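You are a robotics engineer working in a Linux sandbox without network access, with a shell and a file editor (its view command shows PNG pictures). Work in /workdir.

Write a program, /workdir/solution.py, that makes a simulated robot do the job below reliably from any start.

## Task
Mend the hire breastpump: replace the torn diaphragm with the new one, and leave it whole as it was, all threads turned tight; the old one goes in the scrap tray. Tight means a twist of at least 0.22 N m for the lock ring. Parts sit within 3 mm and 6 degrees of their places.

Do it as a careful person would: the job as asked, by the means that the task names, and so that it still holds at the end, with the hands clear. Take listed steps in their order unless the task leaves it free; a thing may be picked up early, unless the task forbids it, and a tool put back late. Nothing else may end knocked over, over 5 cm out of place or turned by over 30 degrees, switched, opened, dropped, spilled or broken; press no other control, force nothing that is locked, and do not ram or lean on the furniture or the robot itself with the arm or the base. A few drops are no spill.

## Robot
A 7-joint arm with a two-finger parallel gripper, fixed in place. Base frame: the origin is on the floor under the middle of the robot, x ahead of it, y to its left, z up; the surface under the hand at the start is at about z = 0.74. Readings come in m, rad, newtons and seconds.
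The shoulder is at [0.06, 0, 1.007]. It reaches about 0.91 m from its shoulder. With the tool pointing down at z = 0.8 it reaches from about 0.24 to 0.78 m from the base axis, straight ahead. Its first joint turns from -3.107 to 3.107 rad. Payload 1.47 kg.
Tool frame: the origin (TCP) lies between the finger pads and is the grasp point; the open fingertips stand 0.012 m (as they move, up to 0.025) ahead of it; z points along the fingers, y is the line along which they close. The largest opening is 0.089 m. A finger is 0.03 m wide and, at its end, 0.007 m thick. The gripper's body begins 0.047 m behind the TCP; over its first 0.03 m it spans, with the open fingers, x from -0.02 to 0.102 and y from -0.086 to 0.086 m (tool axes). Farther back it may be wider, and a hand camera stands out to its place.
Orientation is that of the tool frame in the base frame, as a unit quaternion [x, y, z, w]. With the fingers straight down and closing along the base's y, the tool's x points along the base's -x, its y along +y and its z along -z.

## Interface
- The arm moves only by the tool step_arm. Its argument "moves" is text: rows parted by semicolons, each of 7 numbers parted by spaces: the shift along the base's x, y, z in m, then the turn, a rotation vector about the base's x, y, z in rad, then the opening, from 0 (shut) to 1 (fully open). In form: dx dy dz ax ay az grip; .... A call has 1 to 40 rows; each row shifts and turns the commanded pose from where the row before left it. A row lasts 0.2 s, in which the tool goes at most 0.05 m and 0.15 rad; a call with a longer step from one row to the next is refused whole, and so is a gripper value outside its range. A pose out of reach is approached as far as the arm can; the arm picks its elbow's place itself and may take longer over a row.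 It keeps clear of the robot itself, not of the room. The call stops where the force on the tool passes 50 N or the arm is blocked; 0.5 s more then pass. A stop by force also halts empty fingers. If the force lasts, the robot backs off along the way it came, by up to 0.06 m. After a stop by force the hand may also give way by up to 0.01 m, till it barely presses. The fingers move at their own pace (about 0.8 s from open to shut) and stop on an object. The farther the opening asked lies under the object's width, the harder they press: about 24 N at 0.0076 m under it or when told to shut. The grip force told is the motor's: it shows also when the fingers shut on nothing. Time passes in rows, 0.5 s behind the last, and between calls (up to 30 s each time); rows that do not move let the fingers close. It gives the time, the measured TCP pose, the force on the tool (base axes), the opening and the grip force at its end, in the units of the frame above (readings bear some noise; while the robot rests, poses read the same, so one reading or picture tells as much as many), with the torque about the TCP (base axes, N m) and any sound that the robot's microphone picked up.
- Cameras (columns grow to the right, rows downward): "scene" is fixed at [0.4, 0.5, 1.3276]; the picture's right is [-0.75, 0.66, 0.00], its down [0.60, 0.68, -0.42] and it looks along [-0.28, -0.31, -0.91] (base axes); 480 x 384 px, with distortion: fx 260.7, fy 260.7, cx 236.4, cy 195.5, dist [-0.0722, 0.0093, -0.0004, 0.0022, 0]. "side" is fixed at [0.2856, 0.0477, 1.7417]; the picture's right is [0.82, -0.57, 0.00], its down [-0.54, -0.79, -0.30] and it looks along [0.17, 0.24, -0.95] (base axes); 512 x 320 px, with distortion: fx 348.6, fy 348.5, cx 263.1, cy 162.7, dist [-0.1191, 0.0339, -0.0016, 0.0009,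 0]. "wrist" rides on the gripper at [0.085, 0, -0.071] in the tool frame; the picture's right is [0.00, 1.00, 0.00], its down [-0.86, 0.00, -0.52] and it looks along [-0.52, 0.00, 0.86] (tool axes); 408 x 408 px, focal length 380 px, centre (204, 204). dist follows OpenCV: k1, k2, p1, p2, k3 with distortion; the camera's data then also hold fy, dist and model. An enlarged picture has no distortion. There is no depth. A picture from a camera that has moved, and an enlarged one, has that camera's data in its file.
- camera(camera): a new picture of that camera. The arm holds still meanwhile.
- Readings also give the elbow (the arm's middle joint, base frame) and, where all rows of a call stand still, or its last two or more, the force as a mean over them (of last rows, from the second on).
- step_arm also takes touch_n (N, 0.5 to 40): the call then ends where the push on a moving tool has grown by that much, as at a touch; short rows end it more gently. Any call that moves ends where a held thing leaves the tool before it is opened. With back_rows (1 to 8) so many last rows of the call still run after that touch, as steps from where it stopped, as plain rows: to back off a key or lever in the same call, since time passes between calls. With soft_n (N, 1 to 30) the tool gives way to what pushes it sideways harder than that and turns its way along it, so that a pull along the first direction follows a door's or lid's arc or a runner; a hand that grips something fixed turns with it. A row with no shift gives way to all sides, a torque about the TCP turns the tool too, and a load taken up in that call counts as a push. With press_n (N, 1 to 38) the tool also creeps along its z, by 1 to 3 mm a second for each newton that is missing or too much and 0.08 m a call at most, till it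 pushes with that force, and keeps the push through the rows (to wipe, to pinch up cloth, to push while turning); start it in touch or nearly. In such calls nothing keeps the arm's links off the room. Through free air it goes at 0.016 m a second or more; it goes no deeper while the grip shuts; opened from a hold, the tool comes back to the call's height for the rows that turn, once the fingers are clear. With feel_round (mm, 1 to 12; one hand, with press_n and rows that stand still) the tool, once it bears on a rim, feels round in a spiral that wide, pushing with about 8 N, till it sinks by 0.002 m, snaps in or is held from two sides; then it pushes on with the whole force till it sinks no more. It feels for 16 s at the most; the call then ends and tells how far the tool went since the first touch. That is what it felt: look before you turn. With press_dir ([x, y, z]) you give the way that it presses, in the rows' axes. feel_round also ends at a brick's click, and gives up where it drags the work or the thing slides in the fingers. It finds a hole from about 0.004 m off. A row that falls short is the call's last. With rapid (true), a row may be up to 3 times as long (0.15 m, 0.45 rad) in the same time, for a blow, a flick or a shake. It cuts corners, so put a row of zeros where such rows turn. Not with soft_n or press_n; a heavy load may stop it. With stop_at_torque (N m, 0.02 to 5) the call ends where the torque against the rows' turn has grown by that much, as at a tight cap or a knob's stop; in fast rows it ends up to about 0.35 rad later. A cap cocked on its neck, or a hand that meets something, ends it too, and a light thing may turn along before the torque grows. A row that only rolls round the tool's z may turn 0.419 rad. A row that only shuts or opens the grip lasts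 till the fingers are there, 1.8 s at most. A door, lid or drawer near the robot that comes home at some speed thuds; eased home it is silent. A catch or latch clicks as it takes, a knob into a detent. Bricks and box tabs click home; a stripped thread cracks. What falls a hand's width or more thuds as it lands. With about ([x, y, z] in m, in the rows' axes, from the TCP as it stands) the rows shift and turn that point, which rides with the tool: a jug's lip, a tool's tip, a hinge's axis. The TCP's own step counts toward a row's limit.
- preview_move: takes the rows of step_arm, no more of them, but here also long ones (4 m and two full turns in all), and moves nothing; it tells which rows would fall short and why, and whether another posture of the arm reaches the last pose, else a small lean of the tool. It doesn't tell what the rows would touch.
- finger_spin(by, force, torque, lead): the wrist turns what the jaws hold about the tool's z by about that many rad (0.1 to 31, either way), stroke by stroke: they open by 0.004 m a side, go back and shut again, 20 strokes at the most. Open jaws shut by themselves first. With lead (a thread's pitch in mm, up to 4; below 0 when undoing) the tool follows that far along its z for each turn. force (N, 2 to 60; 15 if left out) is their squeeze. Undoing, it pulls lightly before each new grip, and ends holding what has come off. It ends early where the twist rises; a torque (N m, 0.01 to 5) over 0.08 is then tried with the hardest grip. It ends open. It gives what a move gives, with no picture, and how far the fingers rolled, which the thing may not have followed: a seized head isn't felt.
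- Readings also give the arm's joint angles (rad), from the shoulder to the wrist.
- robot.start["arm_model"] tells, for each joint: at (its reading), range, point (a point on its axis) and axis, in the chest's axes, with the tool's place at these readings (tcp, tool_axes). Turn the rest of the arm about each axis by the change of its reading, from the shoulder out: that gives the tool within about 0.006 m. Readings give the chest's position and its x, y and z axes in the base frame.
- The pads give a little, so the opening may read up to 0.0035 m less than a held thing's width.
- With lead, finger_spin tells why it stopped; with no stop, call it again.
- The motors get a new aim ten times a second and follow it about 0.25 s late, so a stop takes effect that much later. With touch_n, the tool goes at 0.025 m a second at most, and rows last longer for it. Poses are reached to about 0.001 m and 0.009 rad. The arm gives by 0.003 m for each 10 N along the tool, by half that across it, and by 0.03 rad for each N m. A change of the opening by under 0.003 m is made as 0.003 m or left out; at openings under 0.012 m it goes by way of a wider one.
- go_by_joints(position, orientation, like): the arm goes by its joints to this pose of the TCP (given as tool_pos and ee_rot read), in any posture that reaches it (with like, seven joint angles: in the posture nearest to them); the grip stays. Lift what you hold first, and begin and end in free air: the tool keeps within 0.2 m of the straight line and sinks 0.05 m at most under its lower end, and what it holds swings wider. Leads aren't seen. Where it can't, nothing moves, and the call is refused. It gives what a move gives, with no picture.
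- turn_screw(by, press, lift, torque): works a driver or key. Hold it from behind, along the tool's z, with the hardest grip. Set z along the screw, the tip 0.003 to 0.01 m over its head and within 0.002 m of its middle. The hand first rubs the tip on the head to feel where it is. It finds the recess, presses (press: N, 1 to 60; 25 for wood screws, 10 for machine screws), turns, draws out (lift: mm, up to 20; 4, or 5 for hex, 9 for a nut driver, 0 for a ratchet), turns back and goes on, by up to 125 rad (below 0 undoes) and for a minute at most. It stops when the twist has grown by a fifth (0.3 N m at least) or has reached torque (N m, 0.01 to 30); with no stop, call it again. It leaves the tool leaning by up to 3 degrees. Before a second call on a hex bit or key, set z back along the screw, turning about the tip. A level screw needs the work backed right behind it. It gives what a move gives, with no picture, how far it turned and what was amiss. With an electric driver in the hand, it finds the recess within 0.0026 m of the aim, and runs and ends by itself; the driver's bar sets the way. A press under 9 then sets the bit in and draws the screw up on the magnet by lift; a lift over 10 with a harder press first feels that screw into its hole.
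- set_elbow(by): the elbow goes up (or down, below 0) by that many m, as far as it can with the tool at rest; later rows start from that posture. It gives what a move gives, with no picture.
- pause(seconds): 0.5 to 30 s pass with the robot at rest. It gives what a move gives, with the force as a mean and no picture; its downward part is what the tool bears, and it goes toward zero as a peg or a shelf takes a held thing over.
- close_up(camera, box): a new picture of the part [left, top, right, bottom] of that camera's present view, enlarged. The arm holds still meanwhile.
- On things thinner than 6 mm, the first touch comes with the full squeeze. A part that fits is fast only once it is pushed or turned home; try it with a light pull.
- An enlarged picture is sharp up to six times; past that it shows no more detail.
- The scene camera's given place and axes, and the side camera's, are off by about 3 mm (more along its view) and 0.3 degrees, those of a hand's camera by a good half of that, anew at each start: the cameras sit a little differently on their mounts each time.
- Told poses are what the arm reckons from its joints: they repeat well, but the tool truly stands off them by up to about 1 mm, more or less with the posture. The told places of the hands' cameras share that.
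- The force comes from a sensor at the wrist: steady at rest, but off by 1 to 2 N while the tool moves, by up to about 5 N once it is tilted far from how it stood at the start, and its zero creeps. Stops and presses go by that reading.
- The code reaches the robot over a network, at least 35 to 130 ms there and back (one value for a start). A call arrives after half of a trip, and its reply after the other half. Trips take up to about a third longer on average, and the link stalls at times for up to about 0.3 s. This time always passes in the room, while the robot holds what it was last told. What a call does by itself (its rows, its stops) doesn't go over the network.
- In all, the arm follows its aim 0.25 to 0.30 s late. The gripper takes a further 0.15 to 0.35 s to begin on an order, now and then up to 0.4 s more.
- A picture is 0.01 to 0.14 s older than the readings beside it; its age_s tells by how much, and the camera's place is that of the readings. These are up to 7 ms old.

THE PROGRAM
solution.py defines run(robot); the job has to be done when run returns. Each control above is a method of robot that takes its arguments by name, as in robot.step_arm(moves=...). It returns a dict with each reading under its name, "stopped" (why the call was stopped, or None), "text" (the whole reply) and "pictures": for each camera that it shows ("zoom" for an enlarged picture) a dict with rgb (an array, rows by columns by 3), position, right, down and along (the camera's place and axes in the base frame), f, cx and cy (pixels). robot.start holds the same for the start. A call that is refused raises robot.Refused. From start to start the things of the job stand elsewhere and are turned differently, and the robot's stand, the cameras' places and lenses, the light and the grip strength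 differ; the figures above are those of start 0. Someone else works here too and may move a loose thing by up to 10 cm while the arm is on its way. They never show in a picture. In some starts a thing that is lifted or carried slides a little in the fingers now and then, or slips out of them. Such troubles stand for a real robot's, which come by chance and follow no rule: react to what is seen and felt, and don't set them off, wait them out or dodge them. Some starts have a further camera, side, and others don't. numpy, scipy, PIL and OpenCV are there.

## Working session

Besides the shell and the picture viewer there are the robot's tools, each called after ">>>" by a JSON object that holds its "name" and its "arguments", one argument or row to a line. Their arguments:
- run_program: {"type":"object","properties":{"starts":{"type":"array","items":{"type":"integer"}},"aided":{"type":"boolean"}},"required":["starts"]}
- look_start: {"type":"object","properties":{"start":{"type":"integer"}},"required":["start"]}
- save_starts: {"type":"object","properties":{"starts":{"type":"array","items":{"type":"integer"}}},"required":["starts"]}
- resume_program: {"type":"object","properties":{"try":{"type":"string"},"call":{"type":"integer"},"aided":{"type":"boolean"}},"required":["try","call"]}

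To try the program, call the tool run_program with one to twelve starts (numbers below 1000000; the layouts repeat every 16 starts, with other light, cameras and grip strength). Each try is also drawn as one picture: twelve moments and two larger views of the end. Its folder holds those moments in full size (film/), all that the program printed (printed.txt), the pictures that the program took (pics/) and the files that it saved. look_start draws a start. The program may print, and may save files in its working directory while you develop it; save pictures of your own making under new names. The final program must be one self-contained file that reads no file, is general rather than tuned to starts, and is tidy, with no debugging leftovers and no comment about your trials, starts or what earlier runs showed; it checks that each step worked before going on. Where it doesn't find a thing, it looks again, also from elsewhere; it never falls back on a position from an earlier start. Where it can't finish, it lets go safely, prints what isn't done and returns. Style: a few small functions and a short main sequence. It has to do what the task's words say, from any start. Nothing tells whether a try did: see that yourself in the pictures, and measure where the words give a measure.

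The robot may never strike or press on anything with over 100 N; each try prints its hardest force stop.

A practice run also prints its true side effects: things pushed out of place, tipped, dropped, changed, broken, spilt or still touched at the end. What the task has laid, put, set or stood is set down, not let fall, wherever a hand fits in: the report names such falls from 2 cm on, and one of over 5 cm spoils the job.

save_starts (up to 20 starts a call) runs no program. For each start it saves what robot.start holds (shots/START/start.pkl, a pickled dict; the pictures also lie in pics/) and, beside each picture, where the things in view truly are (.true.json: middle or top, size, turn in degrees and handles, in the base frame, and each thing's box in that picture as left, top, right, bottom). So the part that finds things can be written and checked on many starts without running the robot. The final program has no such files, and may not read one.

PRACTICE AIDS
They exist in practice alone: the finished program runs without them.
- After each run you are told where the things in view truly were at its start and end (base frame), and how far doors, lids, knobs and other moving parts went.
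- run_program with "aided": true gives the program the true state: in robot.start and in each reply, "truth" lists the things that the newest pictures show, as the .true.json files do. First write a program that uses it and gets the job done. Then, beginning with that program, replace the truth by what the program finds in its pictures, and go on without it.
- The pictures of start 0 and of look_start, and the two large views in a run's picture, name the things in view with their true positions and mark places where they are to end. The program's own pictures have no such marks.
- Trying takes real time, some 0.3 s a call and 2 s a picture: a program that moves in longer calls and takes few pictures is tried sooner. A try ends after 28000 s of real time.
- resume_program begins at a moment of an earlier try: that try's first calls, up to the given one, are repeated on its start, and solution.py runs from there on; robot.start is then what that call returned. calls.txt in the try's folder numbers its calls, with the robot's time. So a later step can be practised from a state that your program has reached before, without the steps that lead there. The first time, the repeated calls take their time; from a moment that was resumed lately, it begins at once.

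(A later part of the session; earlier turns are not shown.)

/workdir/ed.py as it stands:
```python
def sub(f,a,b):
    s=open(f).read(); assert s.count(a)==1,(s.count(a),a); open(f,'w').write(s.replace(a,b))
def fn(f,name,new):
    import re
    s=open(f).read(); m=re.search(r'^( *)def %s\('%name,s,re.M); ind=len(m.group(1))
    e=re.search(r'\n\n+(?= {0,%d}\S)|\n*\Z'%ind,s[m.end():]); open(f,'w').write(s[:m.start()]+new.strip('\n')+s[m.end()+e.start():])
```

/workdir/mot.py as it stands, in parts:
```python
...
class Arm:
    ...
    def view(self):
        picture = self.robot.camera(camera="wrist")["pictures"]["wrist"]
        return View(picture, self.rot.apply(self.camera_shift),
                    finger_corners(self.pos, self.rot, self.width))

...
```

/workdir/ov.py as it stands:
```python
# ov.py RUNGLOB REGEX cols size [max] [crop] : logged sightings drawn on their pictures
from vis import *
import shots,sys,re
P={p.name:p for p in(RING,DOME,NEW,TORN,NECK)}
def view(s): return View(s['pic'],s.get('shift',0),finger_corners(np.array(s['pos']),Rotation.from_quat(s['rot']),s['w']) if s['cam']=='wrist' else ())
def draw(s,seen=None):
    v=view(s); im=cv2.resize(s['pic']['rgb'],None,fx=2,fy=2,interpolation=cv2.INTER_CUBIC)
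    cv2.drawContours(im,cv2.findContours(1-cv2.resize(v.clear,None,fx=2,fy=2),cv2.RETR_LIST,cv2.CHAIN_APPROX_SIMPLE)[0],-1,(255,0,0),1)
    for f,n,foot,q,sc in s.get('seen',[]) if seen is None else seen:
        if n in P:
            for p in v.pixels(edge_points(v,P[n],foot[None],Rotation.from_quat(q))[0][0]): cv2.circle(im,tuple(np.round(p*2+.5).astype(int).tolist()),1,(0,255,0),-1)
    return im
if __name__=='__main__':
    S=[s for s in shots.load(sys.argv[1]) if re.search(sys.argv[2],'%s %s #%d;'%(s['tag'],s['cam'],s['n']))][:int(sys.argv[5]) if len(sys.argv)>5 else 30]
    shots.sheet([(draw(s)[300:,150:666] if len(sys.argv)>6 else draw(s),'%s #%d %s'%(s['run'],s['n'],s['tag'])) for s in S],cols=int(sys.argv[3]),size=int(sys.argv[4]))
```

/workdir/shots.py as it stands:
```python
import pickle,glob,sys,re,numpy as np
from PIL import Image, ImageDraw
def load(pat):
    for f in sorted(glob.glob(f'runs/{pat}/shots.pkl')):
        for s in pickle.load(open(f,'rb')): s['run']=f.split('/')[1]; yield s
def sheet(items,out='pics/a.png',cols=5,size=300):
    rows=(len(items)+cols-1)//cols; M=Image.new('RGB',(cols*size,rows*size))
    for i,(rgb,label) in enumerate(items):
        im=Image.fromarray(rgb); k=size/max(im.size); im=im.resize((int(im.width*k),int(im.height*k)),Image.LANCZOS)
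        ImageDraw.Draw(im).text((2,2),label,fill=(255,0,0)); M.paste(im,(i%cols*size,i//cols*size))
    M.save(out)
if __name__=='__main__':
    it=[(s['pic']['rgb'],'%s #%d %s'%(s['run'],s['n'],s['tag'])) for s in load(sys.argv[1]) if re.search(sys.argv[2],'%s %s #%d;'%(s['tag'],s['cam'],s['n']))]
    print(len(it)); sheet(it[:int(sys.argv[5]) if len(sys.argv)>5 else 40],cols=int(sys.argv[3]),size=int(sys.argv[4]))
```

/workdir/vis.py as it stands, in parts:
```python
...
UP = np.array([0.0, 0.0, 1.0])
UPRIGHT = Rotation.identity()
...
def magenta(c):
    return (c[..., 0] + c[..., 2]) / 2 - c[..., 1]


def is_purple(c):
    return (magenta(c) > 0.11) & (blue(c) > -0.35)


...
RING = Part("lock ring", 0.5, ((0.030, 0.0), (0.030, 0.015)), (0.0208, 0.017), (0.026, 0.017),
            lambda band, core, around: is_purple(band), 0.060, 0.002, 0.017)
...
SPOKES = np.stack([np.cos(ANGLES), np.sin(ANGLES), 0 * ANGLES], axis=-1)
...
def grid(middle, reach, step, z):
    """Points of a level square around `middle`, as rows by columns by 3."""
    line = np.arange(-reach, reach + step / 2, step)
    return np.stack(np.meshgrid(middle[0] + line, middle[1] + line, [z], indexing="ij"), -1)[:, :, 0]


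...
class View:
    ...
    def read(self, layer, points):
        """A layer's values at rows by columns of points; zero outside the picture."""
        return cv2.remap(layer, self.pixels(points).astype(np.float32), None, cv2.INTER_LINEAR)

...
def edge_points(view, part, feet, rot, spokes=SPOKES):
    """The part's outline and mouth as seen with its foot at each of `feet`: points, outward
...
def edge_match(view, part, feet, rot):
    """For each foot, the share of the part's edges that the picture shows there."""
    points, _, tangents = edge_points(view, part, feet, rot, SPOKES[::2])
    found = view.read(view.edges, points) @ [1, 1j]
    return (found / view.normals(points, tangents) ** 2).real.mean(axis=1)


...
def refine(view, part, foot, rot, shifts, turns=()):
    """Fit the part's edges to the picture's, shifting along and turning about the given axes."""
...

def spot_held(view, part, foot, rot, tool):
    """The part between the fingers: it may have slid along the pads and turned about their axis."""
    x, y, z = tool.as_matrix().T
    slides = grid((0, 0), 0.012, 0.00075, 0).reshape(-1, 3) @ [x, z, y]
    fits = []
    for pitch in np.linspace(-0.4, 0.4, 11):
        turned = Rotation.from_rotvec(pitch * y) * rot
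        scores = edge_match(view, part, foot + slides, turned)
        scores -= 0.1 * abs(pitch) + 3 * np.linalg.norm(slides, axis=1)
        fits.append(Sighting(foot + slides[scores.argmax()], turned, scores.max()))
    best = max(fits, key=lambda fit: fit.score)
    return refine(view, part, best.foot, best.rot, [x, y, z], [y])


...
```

View /workdir/pics/a.png

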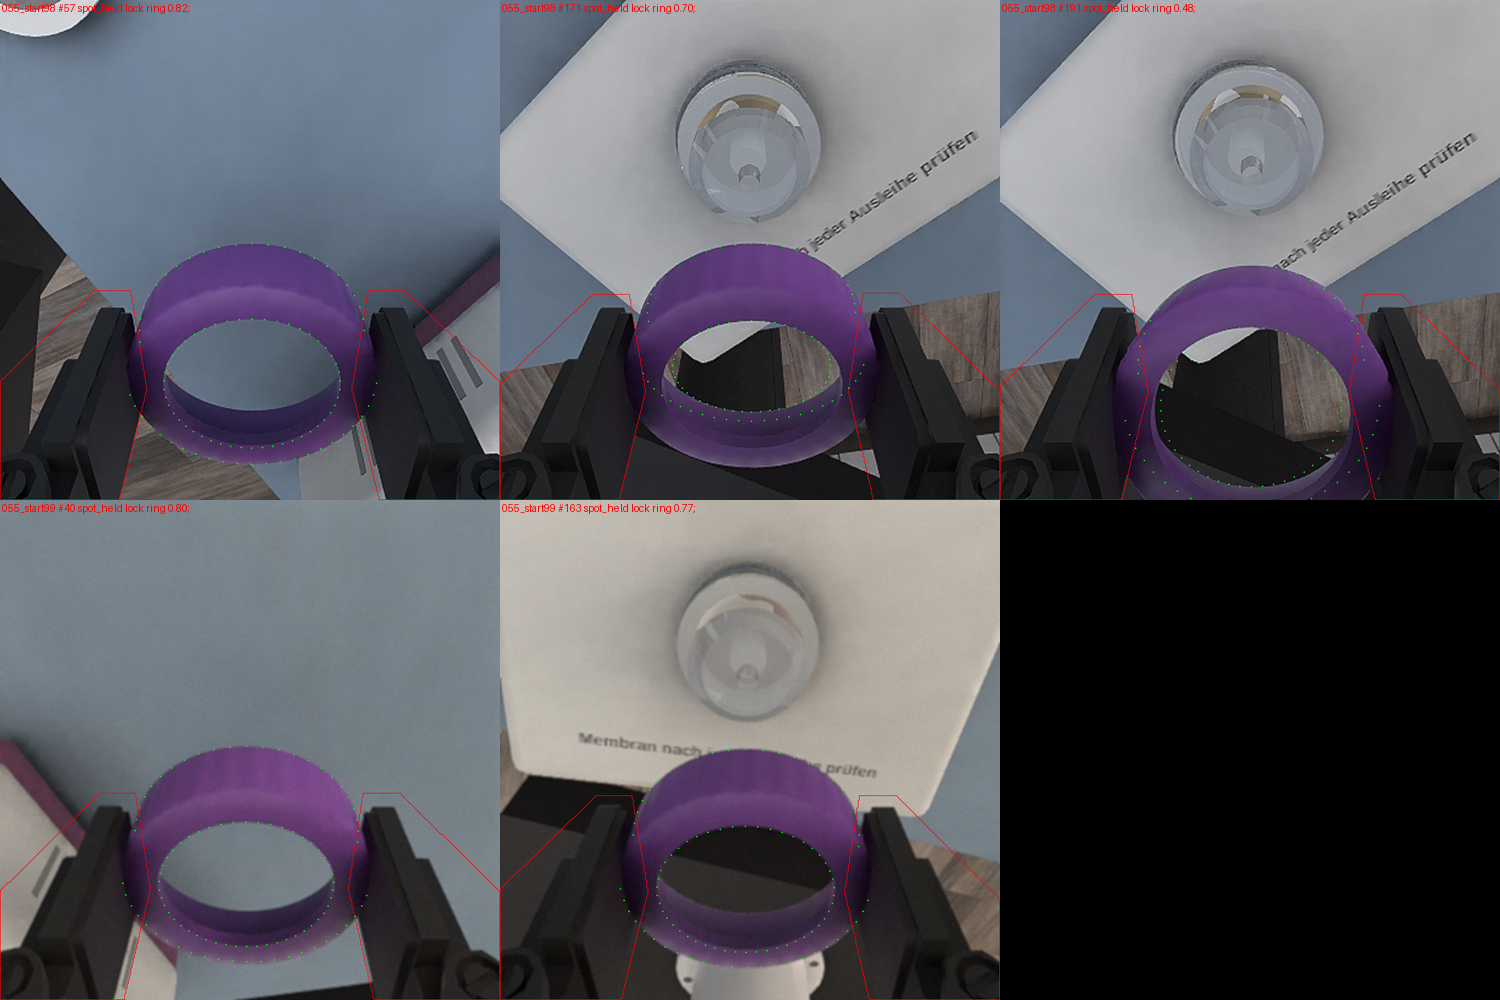

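```bash
cd /workdir && cat > /tmp/e.py <<'E'
import sys; sys.path.insert(0,'/workdir')
from ed import *
fn('vis.py','spot_held','''def ring_match(view, feet, rot):
    """For each foot, how well the ring's edges match, less the purple left outside its outline."""
    points, outward, _ = edge_points(view, RING, feet, rot, SPOKES[::2])
    outside = (points + 0.003 * outward)[:, :len(outward) // 2]
    return edge_match(view, RING, feet, rot) - is_purple(view.read(view.colours, outside)).mean(axis=1)


def spot_held(view, part, foot, rot, tool):
    """The part between the fingers: it may have slid along the pads and turned about their axis."""
    x, y, z = tool.as_matrix().T
    slides = grid((0, 0), 0.012, 0.00075, 0).reshape(-1, 3) @ [x, z, y]
    fits = []
    for pitch in np.linspace(-0.5, 0.5, 13):
        turned = Rotation.from_rotvec(pitch * y) * rot
        slid = foot + slides[ring_match(view, foot + slides, turned).argmax()]
        fits.append(refine(view, part, slid, turned, [x, y, z], [y]))
    return max(fits, key=lambda fit: ring_match(view, fit.foot[None], fit.rot)[0])
''')
E
python3 /tmp/e.py; cat > evh.py <<'E'
from vis import *
import shots,ov,sys,time
out=[]
for s in shots.load(sys.argv[1]):
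    for f,n,foot,q,sc in s.get('seen',[]):
        if f=='spot_held' and n=='lock ring':
            t=s['T']['lock ring']; R=Rotation.from_quat(s['rot']); v=ov.view(s); t0=time.time()
            m=spot_held(v,RING,np.array(s['pos'])-0.023*UP,UPRIGHT,R)
            e=R.inv().apply(m.foot+m.rot.apply(UP)*0.0085-t['centre'])*1000; tl=np.degrees(np.arccos(min(1,m.rot.apply(UP)[2])))
            out.append([*e,tl-t['tilt'],m.score,time.time()-t0])
            if abs(e).max()>2 or abs(tl-t['tilt'])>3.5: print(s['run'],s['n'],e.round(1),round(tl),t['tilt'],round(m.score,2),round(sc,2))
out=np.array(out); print(len(out),out.mean(0).round(2),out.std(0).round(2))
E
python3 evh.py '0[245][2-7]*'; ./lg 055_start102 '## peel' 75
```

```text
046_start2 142 [ 2.   0.5 -1.1] 2 1 0.79 0.78
046_start9 32 [ 1.5  0.7 -5.7] 6 1 0.62 0.85
054_start18 61 [ 6.6  0.5 -1. ] 8 180 0.53 0.64
055_start102 40 [2.3 0.8 0.1] 1 1 0.84 0.84
055_start102 192 [ 2.4 -0.5 -0.3] 2 0 0.83 0.78
055_start98 191 [-2.1  1.   3.6] 20 21 0.54 0.48
85 [-0.29  0.21 -0.35 -0.82  0.79  0.33] [ 1.21  0.62  0.88 18.76  0.06  0.03]
## peel 
57  t146 [.4178,.4095,.8564] F[-5.7,4.1,.1]T[.13,.21,-.06] w.0402/22 j[.5 .4 .1]
  pump dome [.417,.408,.844] tilt1 yaw-19 rel[-1.7  .5 12.4]
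  torn d [.417,.408,.828] tilt0 yaw-18 rel[-1.7  .7 28.4]
58  t154 [.4181,.409,.8598] F[-4.2,5.1,-3.9]T[.23,.17,-.03] w.0402/22 j[.5 .4 .1]
  pump dome [.417,.407,.847] tilt1 yaw-19 rel[-2.2  .7 12.8]
  torn d [.417,.408,.831] tilt2 yaw-19 rel[-1.5  .3 28.8]
59  t157 [.4206,.4072,.871] F[-2.5,2.1,.5]T[.06,-.05,-.01] w.0402/21 j[.5 .4 .1]
  pump dome [.419,.406,.858] tilt1 yaw-19 rel[-2.  -.3 13. ]
  torn d [.419,.406,.836] tilt16 yaw-18 rel[-2.  -.1 35. ]
60  t159 [.4231,.4137,.8707] F[-3.9,-1.8,1.5]T[-.13,.06,-.01] w.0402/22 j[.5 .4 .1]
  pump dome [.423,.413,.858] tilt8 yaw-19 rel[-.5  .4 12.7]
  torn d [.42,.41,.837] tilt17 yaw-23 rel[-4.6  .2 33.7]
61  t162 [.4131,.4015,.8715] F[-.5,.6,.7] w.0402/22 j[.5 .4 .1]
  pump dome [.413,.401,.859] tilt7 yaw-19 rel[-.5  .2 12.5]
  torn d [.411,.4,.839] tilt13 yaw-18 rel[-2.6 -.6 32.5]
62  t164 [.4152,.4119,.879] F[-.3,.2,-.2] w.0402/22 j[.5 .4 .1]
  pump dome [.415,.411,.866] tilt7 yaw-19 rel[-.8  .4 13. ]
  torn d [.413,.409,.847] tilt13 yaw-20 rel[-3.6  .3 32. ]
63  t165 [.417,.4103,.8779] F[-.4,.2,-.5] w.0402/22 j[.5 .4 .1]
  pump dome [.416,.41,.865] tilt7 yaw-19 rel[-.9 -.6 12.9]
  torn d [.415,.408,.846] tilt13 yaw-20 rel[-3.1 -.  31.9]
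65 {'touch_n': 4} t167 [.4163,.4111,.863] F[-.1,.4,-.3] w.0402/22 j[.5 .4 .1] STOP:stopped in row 8: touch
  pump dome [.416,.41,.85] tilt8 yaw-19 rel[-1.   .5 13. ]
  torn d [.414,.408,.832] tilt11 yaw-20 rel[-3.9  .3 31. ]
66 {'press_n': 8,'press_dir': [0,0,-1],'feel_round': 4} t170 [.4165,.4101,.8559] F[.2,.5,.2] w.0402/22 j[.5 .4 .1] STOP:stopped in row 1: it sank and bears again,or is he
  pump dome [.415,.408,.843] tilt0 yaw-19 rel[-2.7  .2 12.9]
  torn d [.415,.408,.827] tilt0 yaw-19 rel[-2.8  .2 28.9]
67  t170 [.4164,.4099,.858] F[-.2,.2,-.4] w.0402/22 j[.5 .4 .1]
  pump dome [.415,.408,.845] tilt0 yaw-19 rel[-2.5  .2 13. ]
  torn d [.415,.408,.829] tilt0 yaw-19 rel[-2.6  .1 29. ]
68  t172 [.4164,.41,.858] F[-.4,.5,-.3] w.0601/0 j[.5 .4 .1]
69  t175 [.4168,.41,.8568] F[-.5,.3,.2] w.0601/0 j[.7 .1 1.4]
70  t177 [.4168,.4099,.8567] F[-.6,.3,.1] w.0394/21 j[.7 .1 1.4]
  pump dome [.416,.409,.844] tilt1 yaw-19 rel[-.2  1.2 12.7]
  torn d [.416,.41,.828] tilt1 yaw-19 rel[-.7  .3 28.7]
71  t178 [.4175,.4108,.8569] F[-7.7,-11.8,5.6]T[-.34,.15,.05] w.0394/22 j[.7 .1 1.4]
72  t186 [.4179,.411,.8576] F[-5.0,-8.1,-3.5]T[-.38,.08,.01] w.0394/21 j[.7 .1 1.5]
  pump dome [.417,.41,.845] tilt1 yaw-19 rel[-.2  1.  12.6]
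  torn d [.417,.41,.829] tilt1 yaw-19 rel[-.2  .6 28.6]
73  t190 [.4205,.4161,.8713] F[-.1,.2,-.1] w.0394/21 j[.7 .1 1.4]
  pump dome [.419,.416,.858] tilt0 yaw-19 rel[-1.2  .9 13.3]
  torn d [.42,.416,.842] tilt0 yaw-19 rel[-.4  .3 29.3]
74  t192 [.4261,.4075,.8716] F[-.1,.0,.0] w.0394/21 j[.7 .1 1.4]
  pump dome [.425,.407,.858] tilt0 yaw-19 rel[-.7  1.  13.6]
  torn d [.425,.407,.842] tilt0 yaw-19 rel[-.7  1.  29.6]
75  t195 [.4101,.4172,.872] F[-.4,.2,-.5] w.0394/21 j[.7 .2 1.5]
  pump dome [.409,.417,.859] tilt0 yaw-19 rel[-.8  .7 13. ]
  torn d [.409,.417,.843] tilt0 yaw-19 rel[-.8  .7 29. ]
76  t197 [.4153,.4076,.8793] F[-.7,.3,-.1] w.0394/22 j[.7 .1 1.4]
  pump dome [.414,.407,.866] tilt0 yaw-19 rel[-.8  1.2 13.3]
  torn d [.414,.407,.85] tilt0 yaw-19 rel[-.8  1.2 29.3]
77  t198 [.4166,.4101,.8784] F[-.3,.4,-.2] w.0394/22 j[.7 .1 1.4]
  pump dome [.416,.41,.865] tilt0 yaw-19 rel[-.5  .4 13.4]
  torn d [.416,.41,.849] tilt0 yaw-19 rel[-.5  .4 29.4]
79 {'touch_n': 4} t200 [.4166,.411,.8622] F[-.8,-.3,.2] w.0394/21 j[.7 .1 1.4] STOP:stopped in row 9: touch
  pump dome [.416,.41,.849] tilt0 yaw-19 rel[ .   1.1 13.2]
  torn d [.416,.41,.833] tilt0 yaw-19 rel[-.   1.1 29.2]
80 {'press_n': 8,'press_dir': [0,0,-1],'feel_round': 4} t203 [.4157,.409,.8566] F[.1,.1,.7] w.0394/21 j[.7 .1 1.4] STOP:stopped in row 1: it sank and bears again,or is he
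  pump dome [.415,.409,.843] tilt0 yaw-18 rel[-.6  .3 13.6]
  torn d [.415,.409,.827] tilt0 yaw-18 rel[-.5  .3 29.6]
81  t204 [.4159,.409,.8585] F[-.1,.4,-.2] w.0394/21 j[.7 .1 1.4]
  pump dome [.415,.408,.845] tilt0 yaw-18 rel[-.3  1.3 13.5]
  torn d [.415,.408,.829] tilt0 yaw-18 rel[-.3  1.3 29.5]
82  t206 [.4159,.4091,.8585] F[-.4,.3,.1] w.0605/0 j[.7 .1 1.4]
  pump dome [.415,.409,.844] tilt0 yaw-19 rel[-.7  .5 14.5]
  torn d [.415,.409,.828] tilt0 yaw-19 rel[-.7  .5 30.5]
83  t210 [.4176,.4113,.8562] F[-1.0,-.1,-.1] w.0605/0 j[ .4  .5 -.7]
84  t212 [.4177,.4114,.8565] F[-.7,.4,.1] w.0398/21 j[ .4  .5 -.7]
  pump dome [.418,.408,.843] tilt0 yaw-20 rel[-3.4 -.3 13.5]
  torn d [.417,.408,.827] tilt0 yaw-20 rel[-3.3 -1.3 29.5]
85  t213 [.4194,.4118,.8565] F[-9.0,-2.9,3.7]T[-.1,.12,-.1] w.0398/22 j[ .4  .5 -.7]
  pump dome [.419,.409,.844] tilt1 yaw-20 rel[-2.7 -.7 12.5]
  torn d [.417,.409,.828] tilt1 yaw-20 rel[-2.3 -2.5 28.5]
86  t221 [.4216,.4127,.8624] F[-10.8,-2.1,1.7]T[-.09,.31,-.01] w.0398/22 j[ .4  .5 -.8]
```

```bash
cd /workdir && cat > /tmp/t.py <<'E'
import sys; sys.path.insert(0,'/workdir')
from vis import *
import shots,ov
for s in shots.load('046_start9'):
    if s['n']==32:
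        v=ov.view(s); tool=Rotation.from_quat(s['rot']); foot=np.array(s['pos'])-0.023*UP
        x, y, z = tool.as_matrix().T
        slides = grid((0, 0), 0.012, 0.00075, 0).reshape(-1, 3) @ [x, z, y]
        for pitch in np.linspace(-0.5, 0.5, 13):
            turned = Rotation.from_rotvec(pitch * y)
            sc=ring_match(v, foot + slides, turned)
            slid = foot + slides[sc.argmax()]
            f=refine(v, RING, slid, turned, [x, y, z], [y])
            print(round(pitch,2),round(sc.max(),2),(tool.inv().apply(f.foot-foot)*1000).round(1),round(f.rot.as_rotvec()@y,2),round(f.score,2),ring_match(v,f.foot[None],f.rot).round(2))
E
python3 /tmp/t.py; ./lg 046_start9 'set_down lock' 12
```

```text
-0.5 0.35 [12.7  1.6 -9. ] -0.44 0.29 [0.21]
-0.42 0.32 [ 1.1 -0.6 -8.5] -0.38 0.32 [0.19]
-0.33 0.29 [ 1.2 -0.6 -8.4] -0.32 0.33 [0.21]
-0.25 0.37 [  3.3  -0.1 -10.2] -0.17 0.43 [0.39]
-0.17 0.41 [  3.3  -0.1 -10.2] -0.17 0.43 [0.39]
-0.08 0.45 [ 1.  -0.2 -4.4] -0.1 0.62 [0.45]
0.0 0.42 [-0.8 -0.4  1.1] -0.02 0.82 [0.41]
0.08 0.35 [  9.9  -0.6 -12.9] 0.15 0.35 [0.31]
0.17 0.33 [ 10.   -0.6 -13. ] 0.15 0.35 [0.31]
0.25 0.27 [-4.  -0.2 13.8] 0.18 0.74 [0.24]
0.33 0.13 [ 1.   1.  10.1] 0.32 0.55 [0.05]
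0.42 0.08 [ 7.1 -0.3  3.7] 0.41 0.46 [0.04]
0.5 0.01 [-1.6 -0.1 17.8] 0.38 0.48 [0.28]
## set_down lock ring
28  t98 [.371,.2193,.9085] F[.1,.0,-.2] w.0595/23 j[ .6  .1 -2.6]
  lock ring [.37,.219,.893] tilt0 yaw114 rel[ 1.1 -.3 15.5]
29  t101 [.4428,.389,.9079] F[-.4,.0,-.6] w.0595/24 j[ .7  .1 -.8]
  lock ring [.442,.39,.893] tilt0 yaw23 rel[ 1.1 -.8 14.9]
30  t102 [.443,.3887,.8348] F[.2,.3,-.7] w.0595/24 j[ .7  .1 -.8]
  lock ring [.443,.389,.82] tilt1 yaw23 rel[ .3  .  14.8]
    > spot_held lock ring .85 err[ .7 -1.2  .2] tilt1
33  t104 [.442,.4187,.8051] F[.3,-.3,-.5] w.0595/24 j[ .7  .1 -.7]
  lock ring [.442,.419,.79] tilt1 yaw23 rel[ .3 -.  15.1]
34 {'touch_n': 4} t108 [.4417,.4184,.7639] F[-.1,-.5,.3] w.0595/24 j[ .7  .1 -.7] STOP:stopped in row 18: touch
  lock ring [.442,.419,.749] tilt0 yaw23 rel[ .6  .3 14.9]
```

```bash
cd /workdir && cat > /tmp/e.py <<'E'
import sys; sys.path.insert(0,'/workdir')
from ed import *
fn('vis.py','ring_match','''def ring_match(view, feet, rot):
    """For each foot, how well the ring's edges match, and how clearly the purple ends at its outline."""
    points, outward, _ = edge_points(view, RING, feet, rot, SPOKES[::2])
    inside, outside = (magenta(view.read(view.colours, points + by * outward)) for by in (-0.002, 0.002))
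    return (edge_match(view, RING, feet, rot)
            + 3 * np.clip(inside - outside, 0, 0.2)[:, :len(outward) // 2].mean(axis=1))
''')
E
python3 /tmp/e.py; python3 /tmp/t.py;  python3 evh.py '0[245][2-7]*'; python3 ov.py 046_start9 '#32;' 1 500
```

```text
-0.5 1.05 [-6.3 -0.1  4.8] -0.43 0.52 [0.98]
-0.42 1.04 [-6.6 -0.3  5.2] -0.43 0.52 [0.98]
-0.33 1.02 [-6.3 -0.3  4.8] -0.43 0.54 [1.]
-0.25 1.09 [-0.8 -0.4  1. ] -0.02 0.82 [1.28]
-0.17 1.17 [-0.8 -0.4  1.1] -0.02 0.82 [1.28]
-0.08 1.24 [-0.8 -0.4  1.1] -0.02 0.82 [1.28]
0.0 1.28 [-0.8 -0.4  1.1] -0.02 0.82 [1.28]
0.08 1.19 [-0.8 -0.3  1.8] -0.01 0.8 [1.28]
0.17 1.02 [-4.  -0.2 13.8] 0.18 0.73 [1.03]
0.25 1.07 [-4.  -0.2 13.8] 0.18 0.74 [1.03]
0.33 0.93 [ 1.   1.  10.1] 0.32 0.55 [0.82]
0.42 0.73 [  4.4   0.  -12.1] 0.43 0.45 [0.72]
0.5 0.72 [  7.2  -0.3 -12.7] 0.5 0.48 [0.74]
046_start2 142 [ 2.   0.5 -1.1] 2 1 0.79 0.78
054_start18 61 [-5.9  0.6  9.3] 19 180 0.57 0.64
055_start102 40 [2.2 0.8 0.1] 1 1 0.84 0.84
055_start102 192 [ 2.4 -0.4 -0.3] 2 0 0.83 0.78
055_start98 191 [-2.7  1.5  5.1] 6 21 0.45 0.48
85 [-0.49  0.22 -0.1  -0.91  0.79  0.38] [ 1.11  0.63  1.28 17.59  0.06  0.03]
```

View /workdir/pics/a.png

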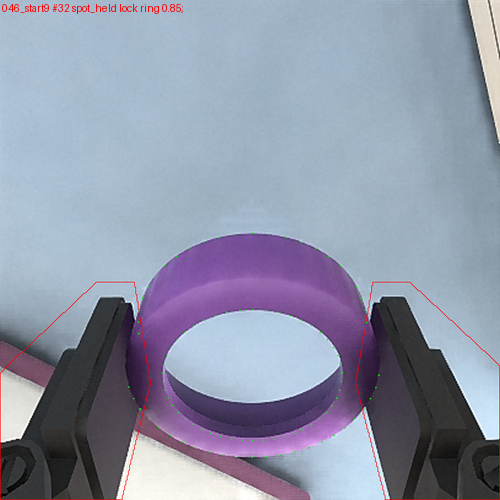

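```bash
cd /workdir && ./lg 055_start101 'set_down lock ring dome' 22; echo; ./lg 055_start97 'set_down lock ring dome' 14; grep -B6 -A3 NONE runs/055_start107/log.txt | grep -v 'camera{' | cut -c1-150; python3 ov.py '055*' NONE 4 380
```

```text
## set_down lock ring dome
155  t307 [.5123,.299,.9081] F[.2,-.5,-.7] w.0588/22 j[.4 .2 .1]
  lock ring [.513,.299,.894] tilt0 yaw-113 rel[ .6  .4 14.1]
156  t310 [.4839,.0833,.9218] F[.1,-.5,-.6] w.0588/22 j[ .2  .  -. ]
  lock ring [.484,.083,.907] tilt0 yaw-135 rel[ .   .4 14.8]
    > spot dome .68 err[-1.1 -.5 -.5] tilt0
    > spot_held lock ring .80 err[-.5 -.8  .5] tilt2
159  t311 [.5145,.0889,.8867] F[.0,-.4,-.3] w.0588/22 j[ .2  .  -. ]
  lock ring [.515,.089,.872] tilt0 yaw-135 rel[ .5  .1 14.7]
160 {'touch_n': 4} t314 [.5147,.089,.8497] F[.4,-.3,-.2] w.0588/23 j[.2 .  . ]
  lock ring [.515,.089,.835] tilt0 yaw-135 rel[ .3  .1 14.7]
161  t316 [.5146,.089,.8497] F[.1,-.6,-.2] w.0801/0 j[.2 .  . ]
  pump dome [.524,.089,.844] tilt2 yaw-131 rel[9.2 1.8 5.7]
  lock ring [.522,.089,.831] tilt15 yaw-111 rel[ 7.2  1.5 18.7]
162  t317 [.5139,.0889,.8945] F[.0,-.6,-.6] w.0801/0 j[ .2  .  -. ]
163  t318 [.4847,.0835,.9162] F[.3,-.4,-.4] w.0801/0 j[.2 .  . ]
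    > spot lock ring .90 err[-.4 -.1 -.5] tilt0
## grasp lock ring
165  t319 [.4847,.0835,.9173] F[.3,-.4,-.4] w.0840/0 j[.2 .  . ]
166  t320 [.4923,.0832,.9173] F[-.1,-.4,-.1] w.0840/0 j[.2 .  . ]
    > spot lock ring .91 err[-.7 -.4 -.5] tilt0
168  t321 [.5221,.0885,.8894] F[.2,-.2,.0] w.0840/0 j[.2 .  . ]

## set_down lock ring dome
167  t314 [.1854,.378,.9084] F[-.1,-.1,-.1] w.0589/20 j[ 1.6 -.4 -1.5]
  lock ring [.186,.377,.894] tilt0 yaw-30 rel[-.9 -.8 14.4]
168  t318 [.3286,.3302,.9217] F[-.2,.0,.7] w.0589/20 j[ 1.3 -.4  . ]
  lock ring [.327,.329,.907] tilt0 yaw-142 rel[-1.9 -.4 14.7]
    > spot dome .56 err[ .4  .1 -.5] tilt0
    > spot_held lock ring .82 err[-.1  .2 -.1] tilt2
171  t320 [.3466,.3539,.8872] F[.0,.0,.1] w.0589/21 j[ 1.3 -.4 -. ]
  lock ring [.346,.353,.872] tilt0 yaw-143 rel[-1.1  .  15.2]
172  t321 [.3502,.3536,.8871] F[-.1,.3,.2] w.0589/20 j[ 1.3 -.4 -. ]
  lock ring [.349,.353,.872] tilt0 yaw-143 rel[-1.2 -.5 15.1]
173 {'touch_n': 4} t325 [.3502,.3529,.8499] F[.5,.1,.1] w.0589/20 j[ 1.3 -.4 -.1]
  lock ring [.349,.352,.835] tilt0 yaw-143 rel[-1.4 -.3 14.9]
174  t326 [.3501,.3529,.8498] F[.1,-.2,.4] w.0805/0 j[ 1.3 -.4 -.1]
    > spot new diaphragm 0.99 err[-0.3 -1.3  0.5] tilt0
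103 step_arm t212 [0.3804, 0.5753, 0.8251] F[-0.3, 0.0, 0.0] w0.0360/0 j[0.6 0.7 0.3]
        new diaphragm [0.424, 0.614, 0.754] tilt0 yaw-101
104 pause{'seconds': 0.7} t214 [0.3804, 0.5752, 0.8253] F[-0.2, 0.0, 0.1] w0.0360/0 j[0.6 0.7 0.3]
        new diaphragm [0.446, 0.632, 0.754] tilt0 yaw-104
    > spot new diaphragm NONE
106 step_arm t215 [0.3804, 0.5752, 0.8252] F[-0.2, 0.0, 0.0] w0.0360/0 j[0.6 0.7 0.3]
107 step_arm t216 [0.3655, 0.5487, 0.8346] F[-0.2, -0.1, -0.1] w0.0360/0 j[0.5 0.8 0.3]
    > spot new diaphragm NONE
109 step_arm t218 [0.3656, 0.5495, 0.9075] F[-0.2, -0.2, -0.1] w0.0360/0 j[0.5 0.8 0.3]
110 step_arm t220 [0.3616, 0.5415, 1.0794] F[0.1, -0.2, -0.5] w0.0360/0 j[0.7 0.8 0.2]
111 go_by_joints t222 [0.3618, 0.541, 1.0805] F[0.1, 0.6, -2.2]T[0.06, -0.07, -0.04] w0.0360/0 j[1. 0. 0.]
```

View /workdir/pics/a.png

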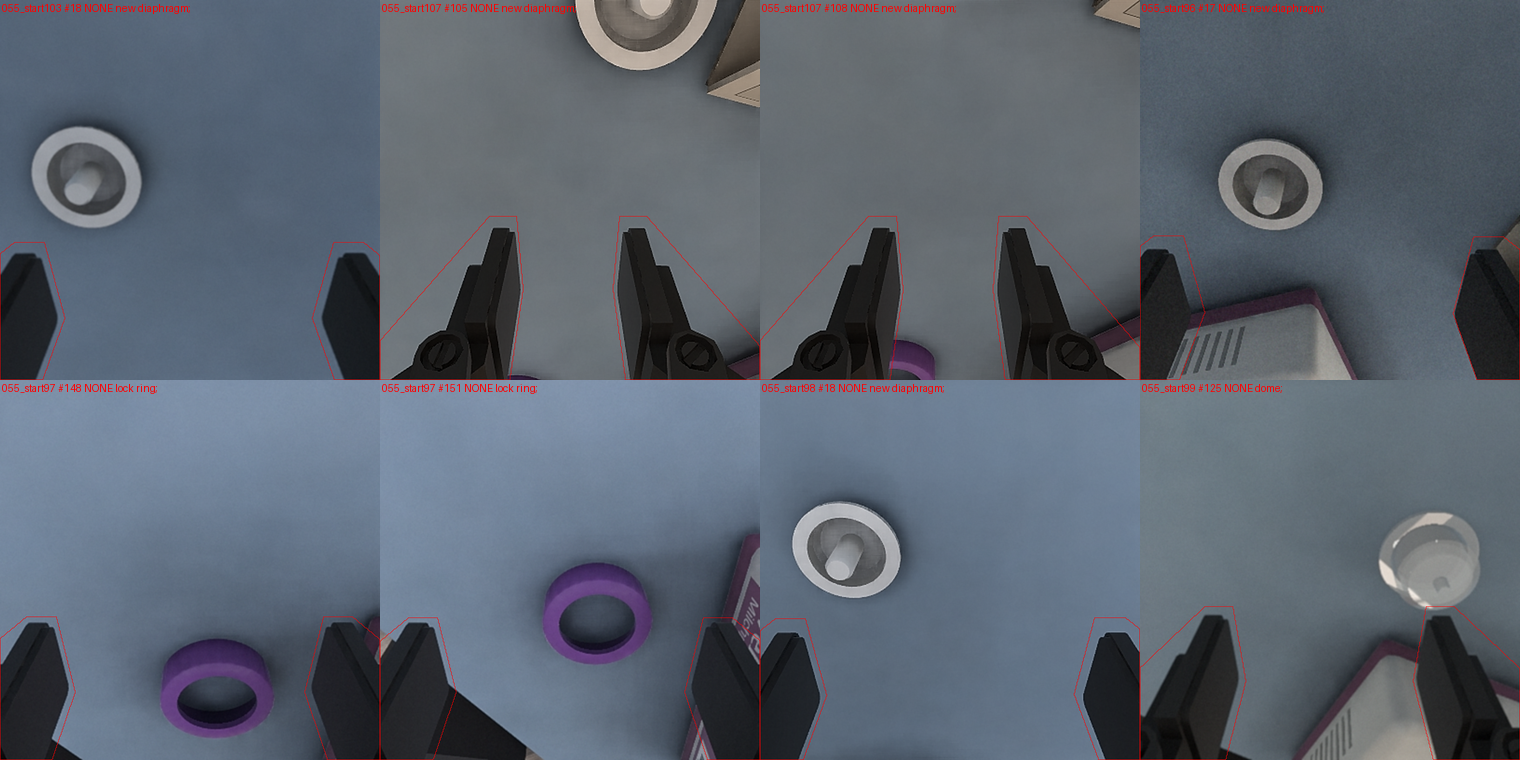

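```bash
cd /workdir; ./lg 055_start101 '^168 ' 45; for r in runs/0{46,47,55}*; do echo -n "$r "; sed -n '/set_down lock ring dome/,$p' $r/log.txt | grep -A5 -m1 touch_n | grep '^   .*\(lock\|dome\)' | sed 's/ *lock ring/ /; s/yaw[-0-9]*//' | tr -s ' \n' ' '; echo; done
```

```text
168  t321 [.5221,.0885,.8894] F[.2,-.2,.0] w.0840/0 j[.2 .  . ]
169 pause{'seconds': .7} t323 [.5217,.0885,.8894] F[.2,-.6,-.1] w.0840/0 j[.2 .  . ]
    > spot lock ring .85 err[-3.1 -.7 -.5] tilt0
171  t324 [.5192,.0886,.8707] F[.1,-.4,-.1] w.0840/0 j[.2 .  . ]
172 {'touch_n': 4} t326 [.5191,.0888,.8448] F[.4,-.4,-.2] w.0840/0 j[.2 .  . ]
173  t328 [.5184,.0885,.845] F[.5,.5,-.1] w.0596/27 j[.2 .  . ]
  new d [.514,.09,.827] tilt0 yaw-161 rel[-4.  -2.3 18. ]
## unscrew 
174 finger_spin{'by': -22,'force': 30,'torque': 1.0,'lead': -3} t337 [.5135,.0941,.8535] F[.1,-.4,-.5] w.0596/27 j[-.1  .3 -2.7] STOP:it has come off its thread and is st
  pump dome [.51,.094,.843] tilt0 yaw28 rel[ 3.5 -.6 10.5]
  lock ring [.51,.094,.84] tilt10 yaw50 rel[ 3.5 -.6 13.5]
## set_down lock ring dome
175  t338 [.514,.0937,.9088] F[.7,-.6,-.3] w.0596/27 j[-.1  .3 -2.8]
  lock ring [.51,.094,.895] tilt10 yaw49 rel[ 4.  -.3 13.8]
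176  t344 [.4846,.0825,.9229] F[.6,-.3,-.3] w.0596/28 j[-.1  .3 -. ]
  lock ring [.488,.083,.91] tilt10 yaw-110 rel[ 3.4  .1 12.9]
    > spot dome .53 err[-.6 -.4 -.5] tilt0
    > spot_held lock ring .76 err[-2.1 -1.2  .6] tilt11
179  t345 [.5048,.0915,.8862] F[.4,-.4,-.3] w.0596/27 j[-.1  .3 -. ]
  lock ring [.511,.093,.874] tilt3 yaw-110 rel[ 3.9 -.2 13.2]
180 {'touch_n': 4} t349 [.5048,.0917,.8554] F[.1,-.5,1.1] w.0596/27 j[-.1  .3  . ] STOP:stopped in row 15: touch
  lock ring [.511,.093,.843] tilt3 yaw-110 rel[ 3.9 -.  13.4]
181 {'press_n': 8,'press_dir': [0,0,-1],'feel_round': 4} t360 [.5039,.0886,.8471] F[.5,-.3,.7] w.0588/26 j[-.1  .3 -. ] STOP:stopped in row 1: it sank and bears again,or 
  new d [.515,.091,.827] tilt0 yaw-87 rel[ 7.1 -.1 22. ]
  pump dome [.509,.089,.844] tilt1 yaw25 rel[4.3 .7 4.1]
  lock ring [.51,.09,.836] tilt2 yaw-110 rel[ 3.9 -.1 12.1]
182  t361 [.5038,.0884,.849] F[.4,-.4,-.7] w.0588/26 j[-.1  .3 -. ]
  pump dome [.508,.089,.845] tilt1 yaw25 rel[3.3 .3 4.8]
  lock ring [.51,.09,.838] tilt2 yaw-110 rel[ 4.1 -.3 12.1]
183  t362 [.5039,.0884,.8491] F[.5,.0,-.3] w.0801/0 j[-.1  .3 -. ]
  pump dome [.51,.09,.844] tilt0 yaw24 rel[ 5.2 -.3  6.3]
  lock ring [.511,.09,.84] tilt10 yaw-114 rel[ 5.3 -.1 10.4]
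184  t364 [.504,.089,.8937] F[.7,-.3,-.4] w.0801/0 j[-.1  .3 -. ]
185  t365 [.4803,.087,.9168] F[.3,-.2,-.4] w.0801/0 j[-.1  .3 -. ]
    > spot lock ring .65 err[-.7 -.7 -9.5] tilt0
## grasp lock ring
187  t366 [.4805,.0872,.9168] F[.4,-.5,-.5] w.0840/0 j[-.1  .3 -. ]
188  t367 [.4809,.0837,.9167] F[.4,-.4,-.3] w.0840/0 j[-.1  .3 -. ]
    > spot lock ring .68 err[-3.6  .1 -9.5] tilt0
190  t368 [.508,.0911,.8898] F[.7,-.5,-.2] w.0840/0 j[-.1  .3  . ]
191 pause{'seconds': .7} t370 [.5076,.0906,.8898] F[.5,-.3,-.4] w.0840/0 j[-.1  .3  . ]
    > spot lock ring .64 err[-2.3 -1.7 -9.5] tilt0
193  t371 [.5089,.0883,.8698] F[.2,-.5,-.3] w.0840/0 j[-.1  .3  . ]
194 {'touch_n': 4} t373 [.509,.0882,.8449] F[.2,-.4,-.1] w.0840/0 j[-.1  .3  . ]
195  t375 [.509,.0882,.8449] F[.4,-.4,.0] w.0588/22 j[-.1  .3  . ]
runs/046_start10 
runs/046_start11  [0.436, 0.328, 0.834] tilt0 rel[-1.8 0.1 13.9] [0.436, 0.328, 0.83] tilt0 rel[-1.7 0.1 18. ] 
runs/046_start2  [0.444, 0.253, 0.84] tilt0 rel[-0.6 -0.4 9.6] pump dome [0.441, 0.253, 0.844] tilt0 rel[-3.2 -1.9 5.6] [0.442, 0.252, 0.83] tilt0 rel[-2.9 -0.5 19.6] 
runs/046_start6  [0.416, 0.409, 0.835] tilt0 rel[-0.5 -0. 14.2] pump dome [0.415, 0.408, 0.844] tilt0 rel[-2.6 -0.5 5.5] [0.416, 0.409, 0.83] tilt0 rel[-1.1 -0.4 19.5] 
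runs/046_start7  [0.446, 0.014, 0.836] tilt0 rel[ 1.2 -0.7 14.3] [0.446, 0.015, 0.83] tilt0 rel[ 1.3 -1.7 20.3] 
runs/046_start9  [0.371, 0.218, 0.835] tilt0 rel[ 0. -0.1 14. ] pump dome [0.371, 0.22, 0.844] tilt0 rel[ 1.2 -1.8 4.9] [0.371, 0.22, 0.83] tilt0 rel[ 1.2 -1.7 18.9] 
runs/047_start10 
runs/047_start12  [0.554, 0.37, 0.835] tilt0 rel[ 1.3 1.6 14. ] [0.553, 0.371, 0.83] tilt0 rel[ 1.1 0.2 19. ] 
runs/047_start13  [0.455, 0.43, 0.835] tilt0 rel[-0.1 -0.5 14.4] [0.454, 0.43, 0.83] tilt0 rel[-0.7 -1.3 19.5] 
runs/047_start14  [0.542, 0.258, 0.836] tilt0 rel[ 1.7 -0.1 14.3] [0.543, 0.257, 0.83] tilt0 rel[ 2.1 1.1 20.3] 
runs/047_start15 
runs/047_start16  [0.28, 0.353, 0.835] tilt0 rel[ 1.1 0.6 14.4] [0.279, 0.353, 0.83] tilt0 rel[ 0.5 -0.3 19.4] 
runs/047_start17  [0.348, 0.352, 0.835] tilt0 rel[-0.1 -0. 14.3] pump dome [0.349, 0.353, 0.844] tilt0 rel[1.3 0.2 5.3] [0.348, 0.353, 0.83] tilt0 rel[ 0.7 -0.7 19.3] 
runs/047_start20  [0.461, 0.483, 0.836] tilt0 rel[ 1.3 0.5 13.3] [0.459, 0.482, 0.83] tilt0 rel[-0.6 -0.2 19.2] 
runs/055_start100  [0.459, 0.484, 0.836] tilt1 rel[-0.5 -0.1 14.1] pump dome [0.46, 0.481, 0.844] tilt0 rel[-2.3 2.6 5.4] [0.46, 0.482, 0.83] tilt0 rel[-1.5 1.9 19.4] 
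runs/055_start101  [0.515, 0.089, 0.835] tilt0 rel[ 0.3 0.1 14.7] pump dome [0.524, 0.089, 0.844] tilt2 rel[9.2 1.8 5.7] [0.522, 0.089, 0.831] tilt15 rel[ 7.2 1.5 18.7] 
runs/055_start102  [0.415, 0.409, 0.835] tilt0 rel[-2.5 0.5 14.4] [0.416, 0.409, 0.83] tilt0 rel[-1.7 1.2 19.5] 
runs/055_start103  [0.446, 0.015, 0.835] tilt0 rel[-0. 0.2 14.3] [0.446, 0.015, 0.83] tilt0 rel[-0. 0.2 19.2] 
runs/055_start104  [0.485, 0.216, 0.835] tilt0 rel[ 0.8 -0.5 14. ] pump dome [0.485, 0.216, 0.844] tilt0 rel[ 0.8 -0.6 5. ] [0.486, 0.215, 0.83] tilt0 rel[ 1.2 0.8 19. ] 
runs/055_start105  [0.37, 0.22, 0.843] tilt2 rel[-0.2 0.3 14.4] pump dome [0.371, 0.219, 0.844] tilt0 rel[ 1.5 1.7 -0.1] [0.37, 0.22, 0.83] tilt0 rel[ 1. 0.2 13.9] 
runs/055_start106  [0.481, 0.233, 0.835] tilt0 rel[ 0.7 -0.2 14. ] [0.482, 0.233, 0.83] tilt0 rel[ 1.7 0.3 19. ] 
runs/055_start107  [0.437, 0.326, 0.835] tilt0 rel[ 1.4 0.5 14.5] pump dome [0.436, 0.329, 0.844] tilt0 rel[ 2.7 -2.2 5.8] [0.436, 0.328, 0.83] tilt0 rel[ 2.1 -1.4 19.8] 
runs/055_start96  [0.279, 0.352, 0.836] tilt0 rel[ 0.8 -0.2 13.7] [0.279, 0.353, 0.83] tilt0 rel[ 1.7 -0.6 19.7] 
runs/055_start97  [0.349, 0.352, 0.835] tilt0 rel[-1.4 -0.3 14.9] [0.349, 0.353, 0.83] tilt0 rel[-0.6 -0.8 19.8] 
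runs/055_start98  [0.448, 0.255, 0.847] tilt11 rel[ 1.3 -0.7 14.8] [0.446, 0.254, 0.841] tilt24 rel[ 0.4 -1. 21.1] 
runs/055_start99  [0.357, 0.099, 0.835] tilt0 rel[ 0. -0.4 14.4] [0.357, 0.099, 0.83] tilt0 rel[ 0.1 -0.5 19.3] 
```

```bash
cd /workdir && ./mk
```

```text
(no output)
```

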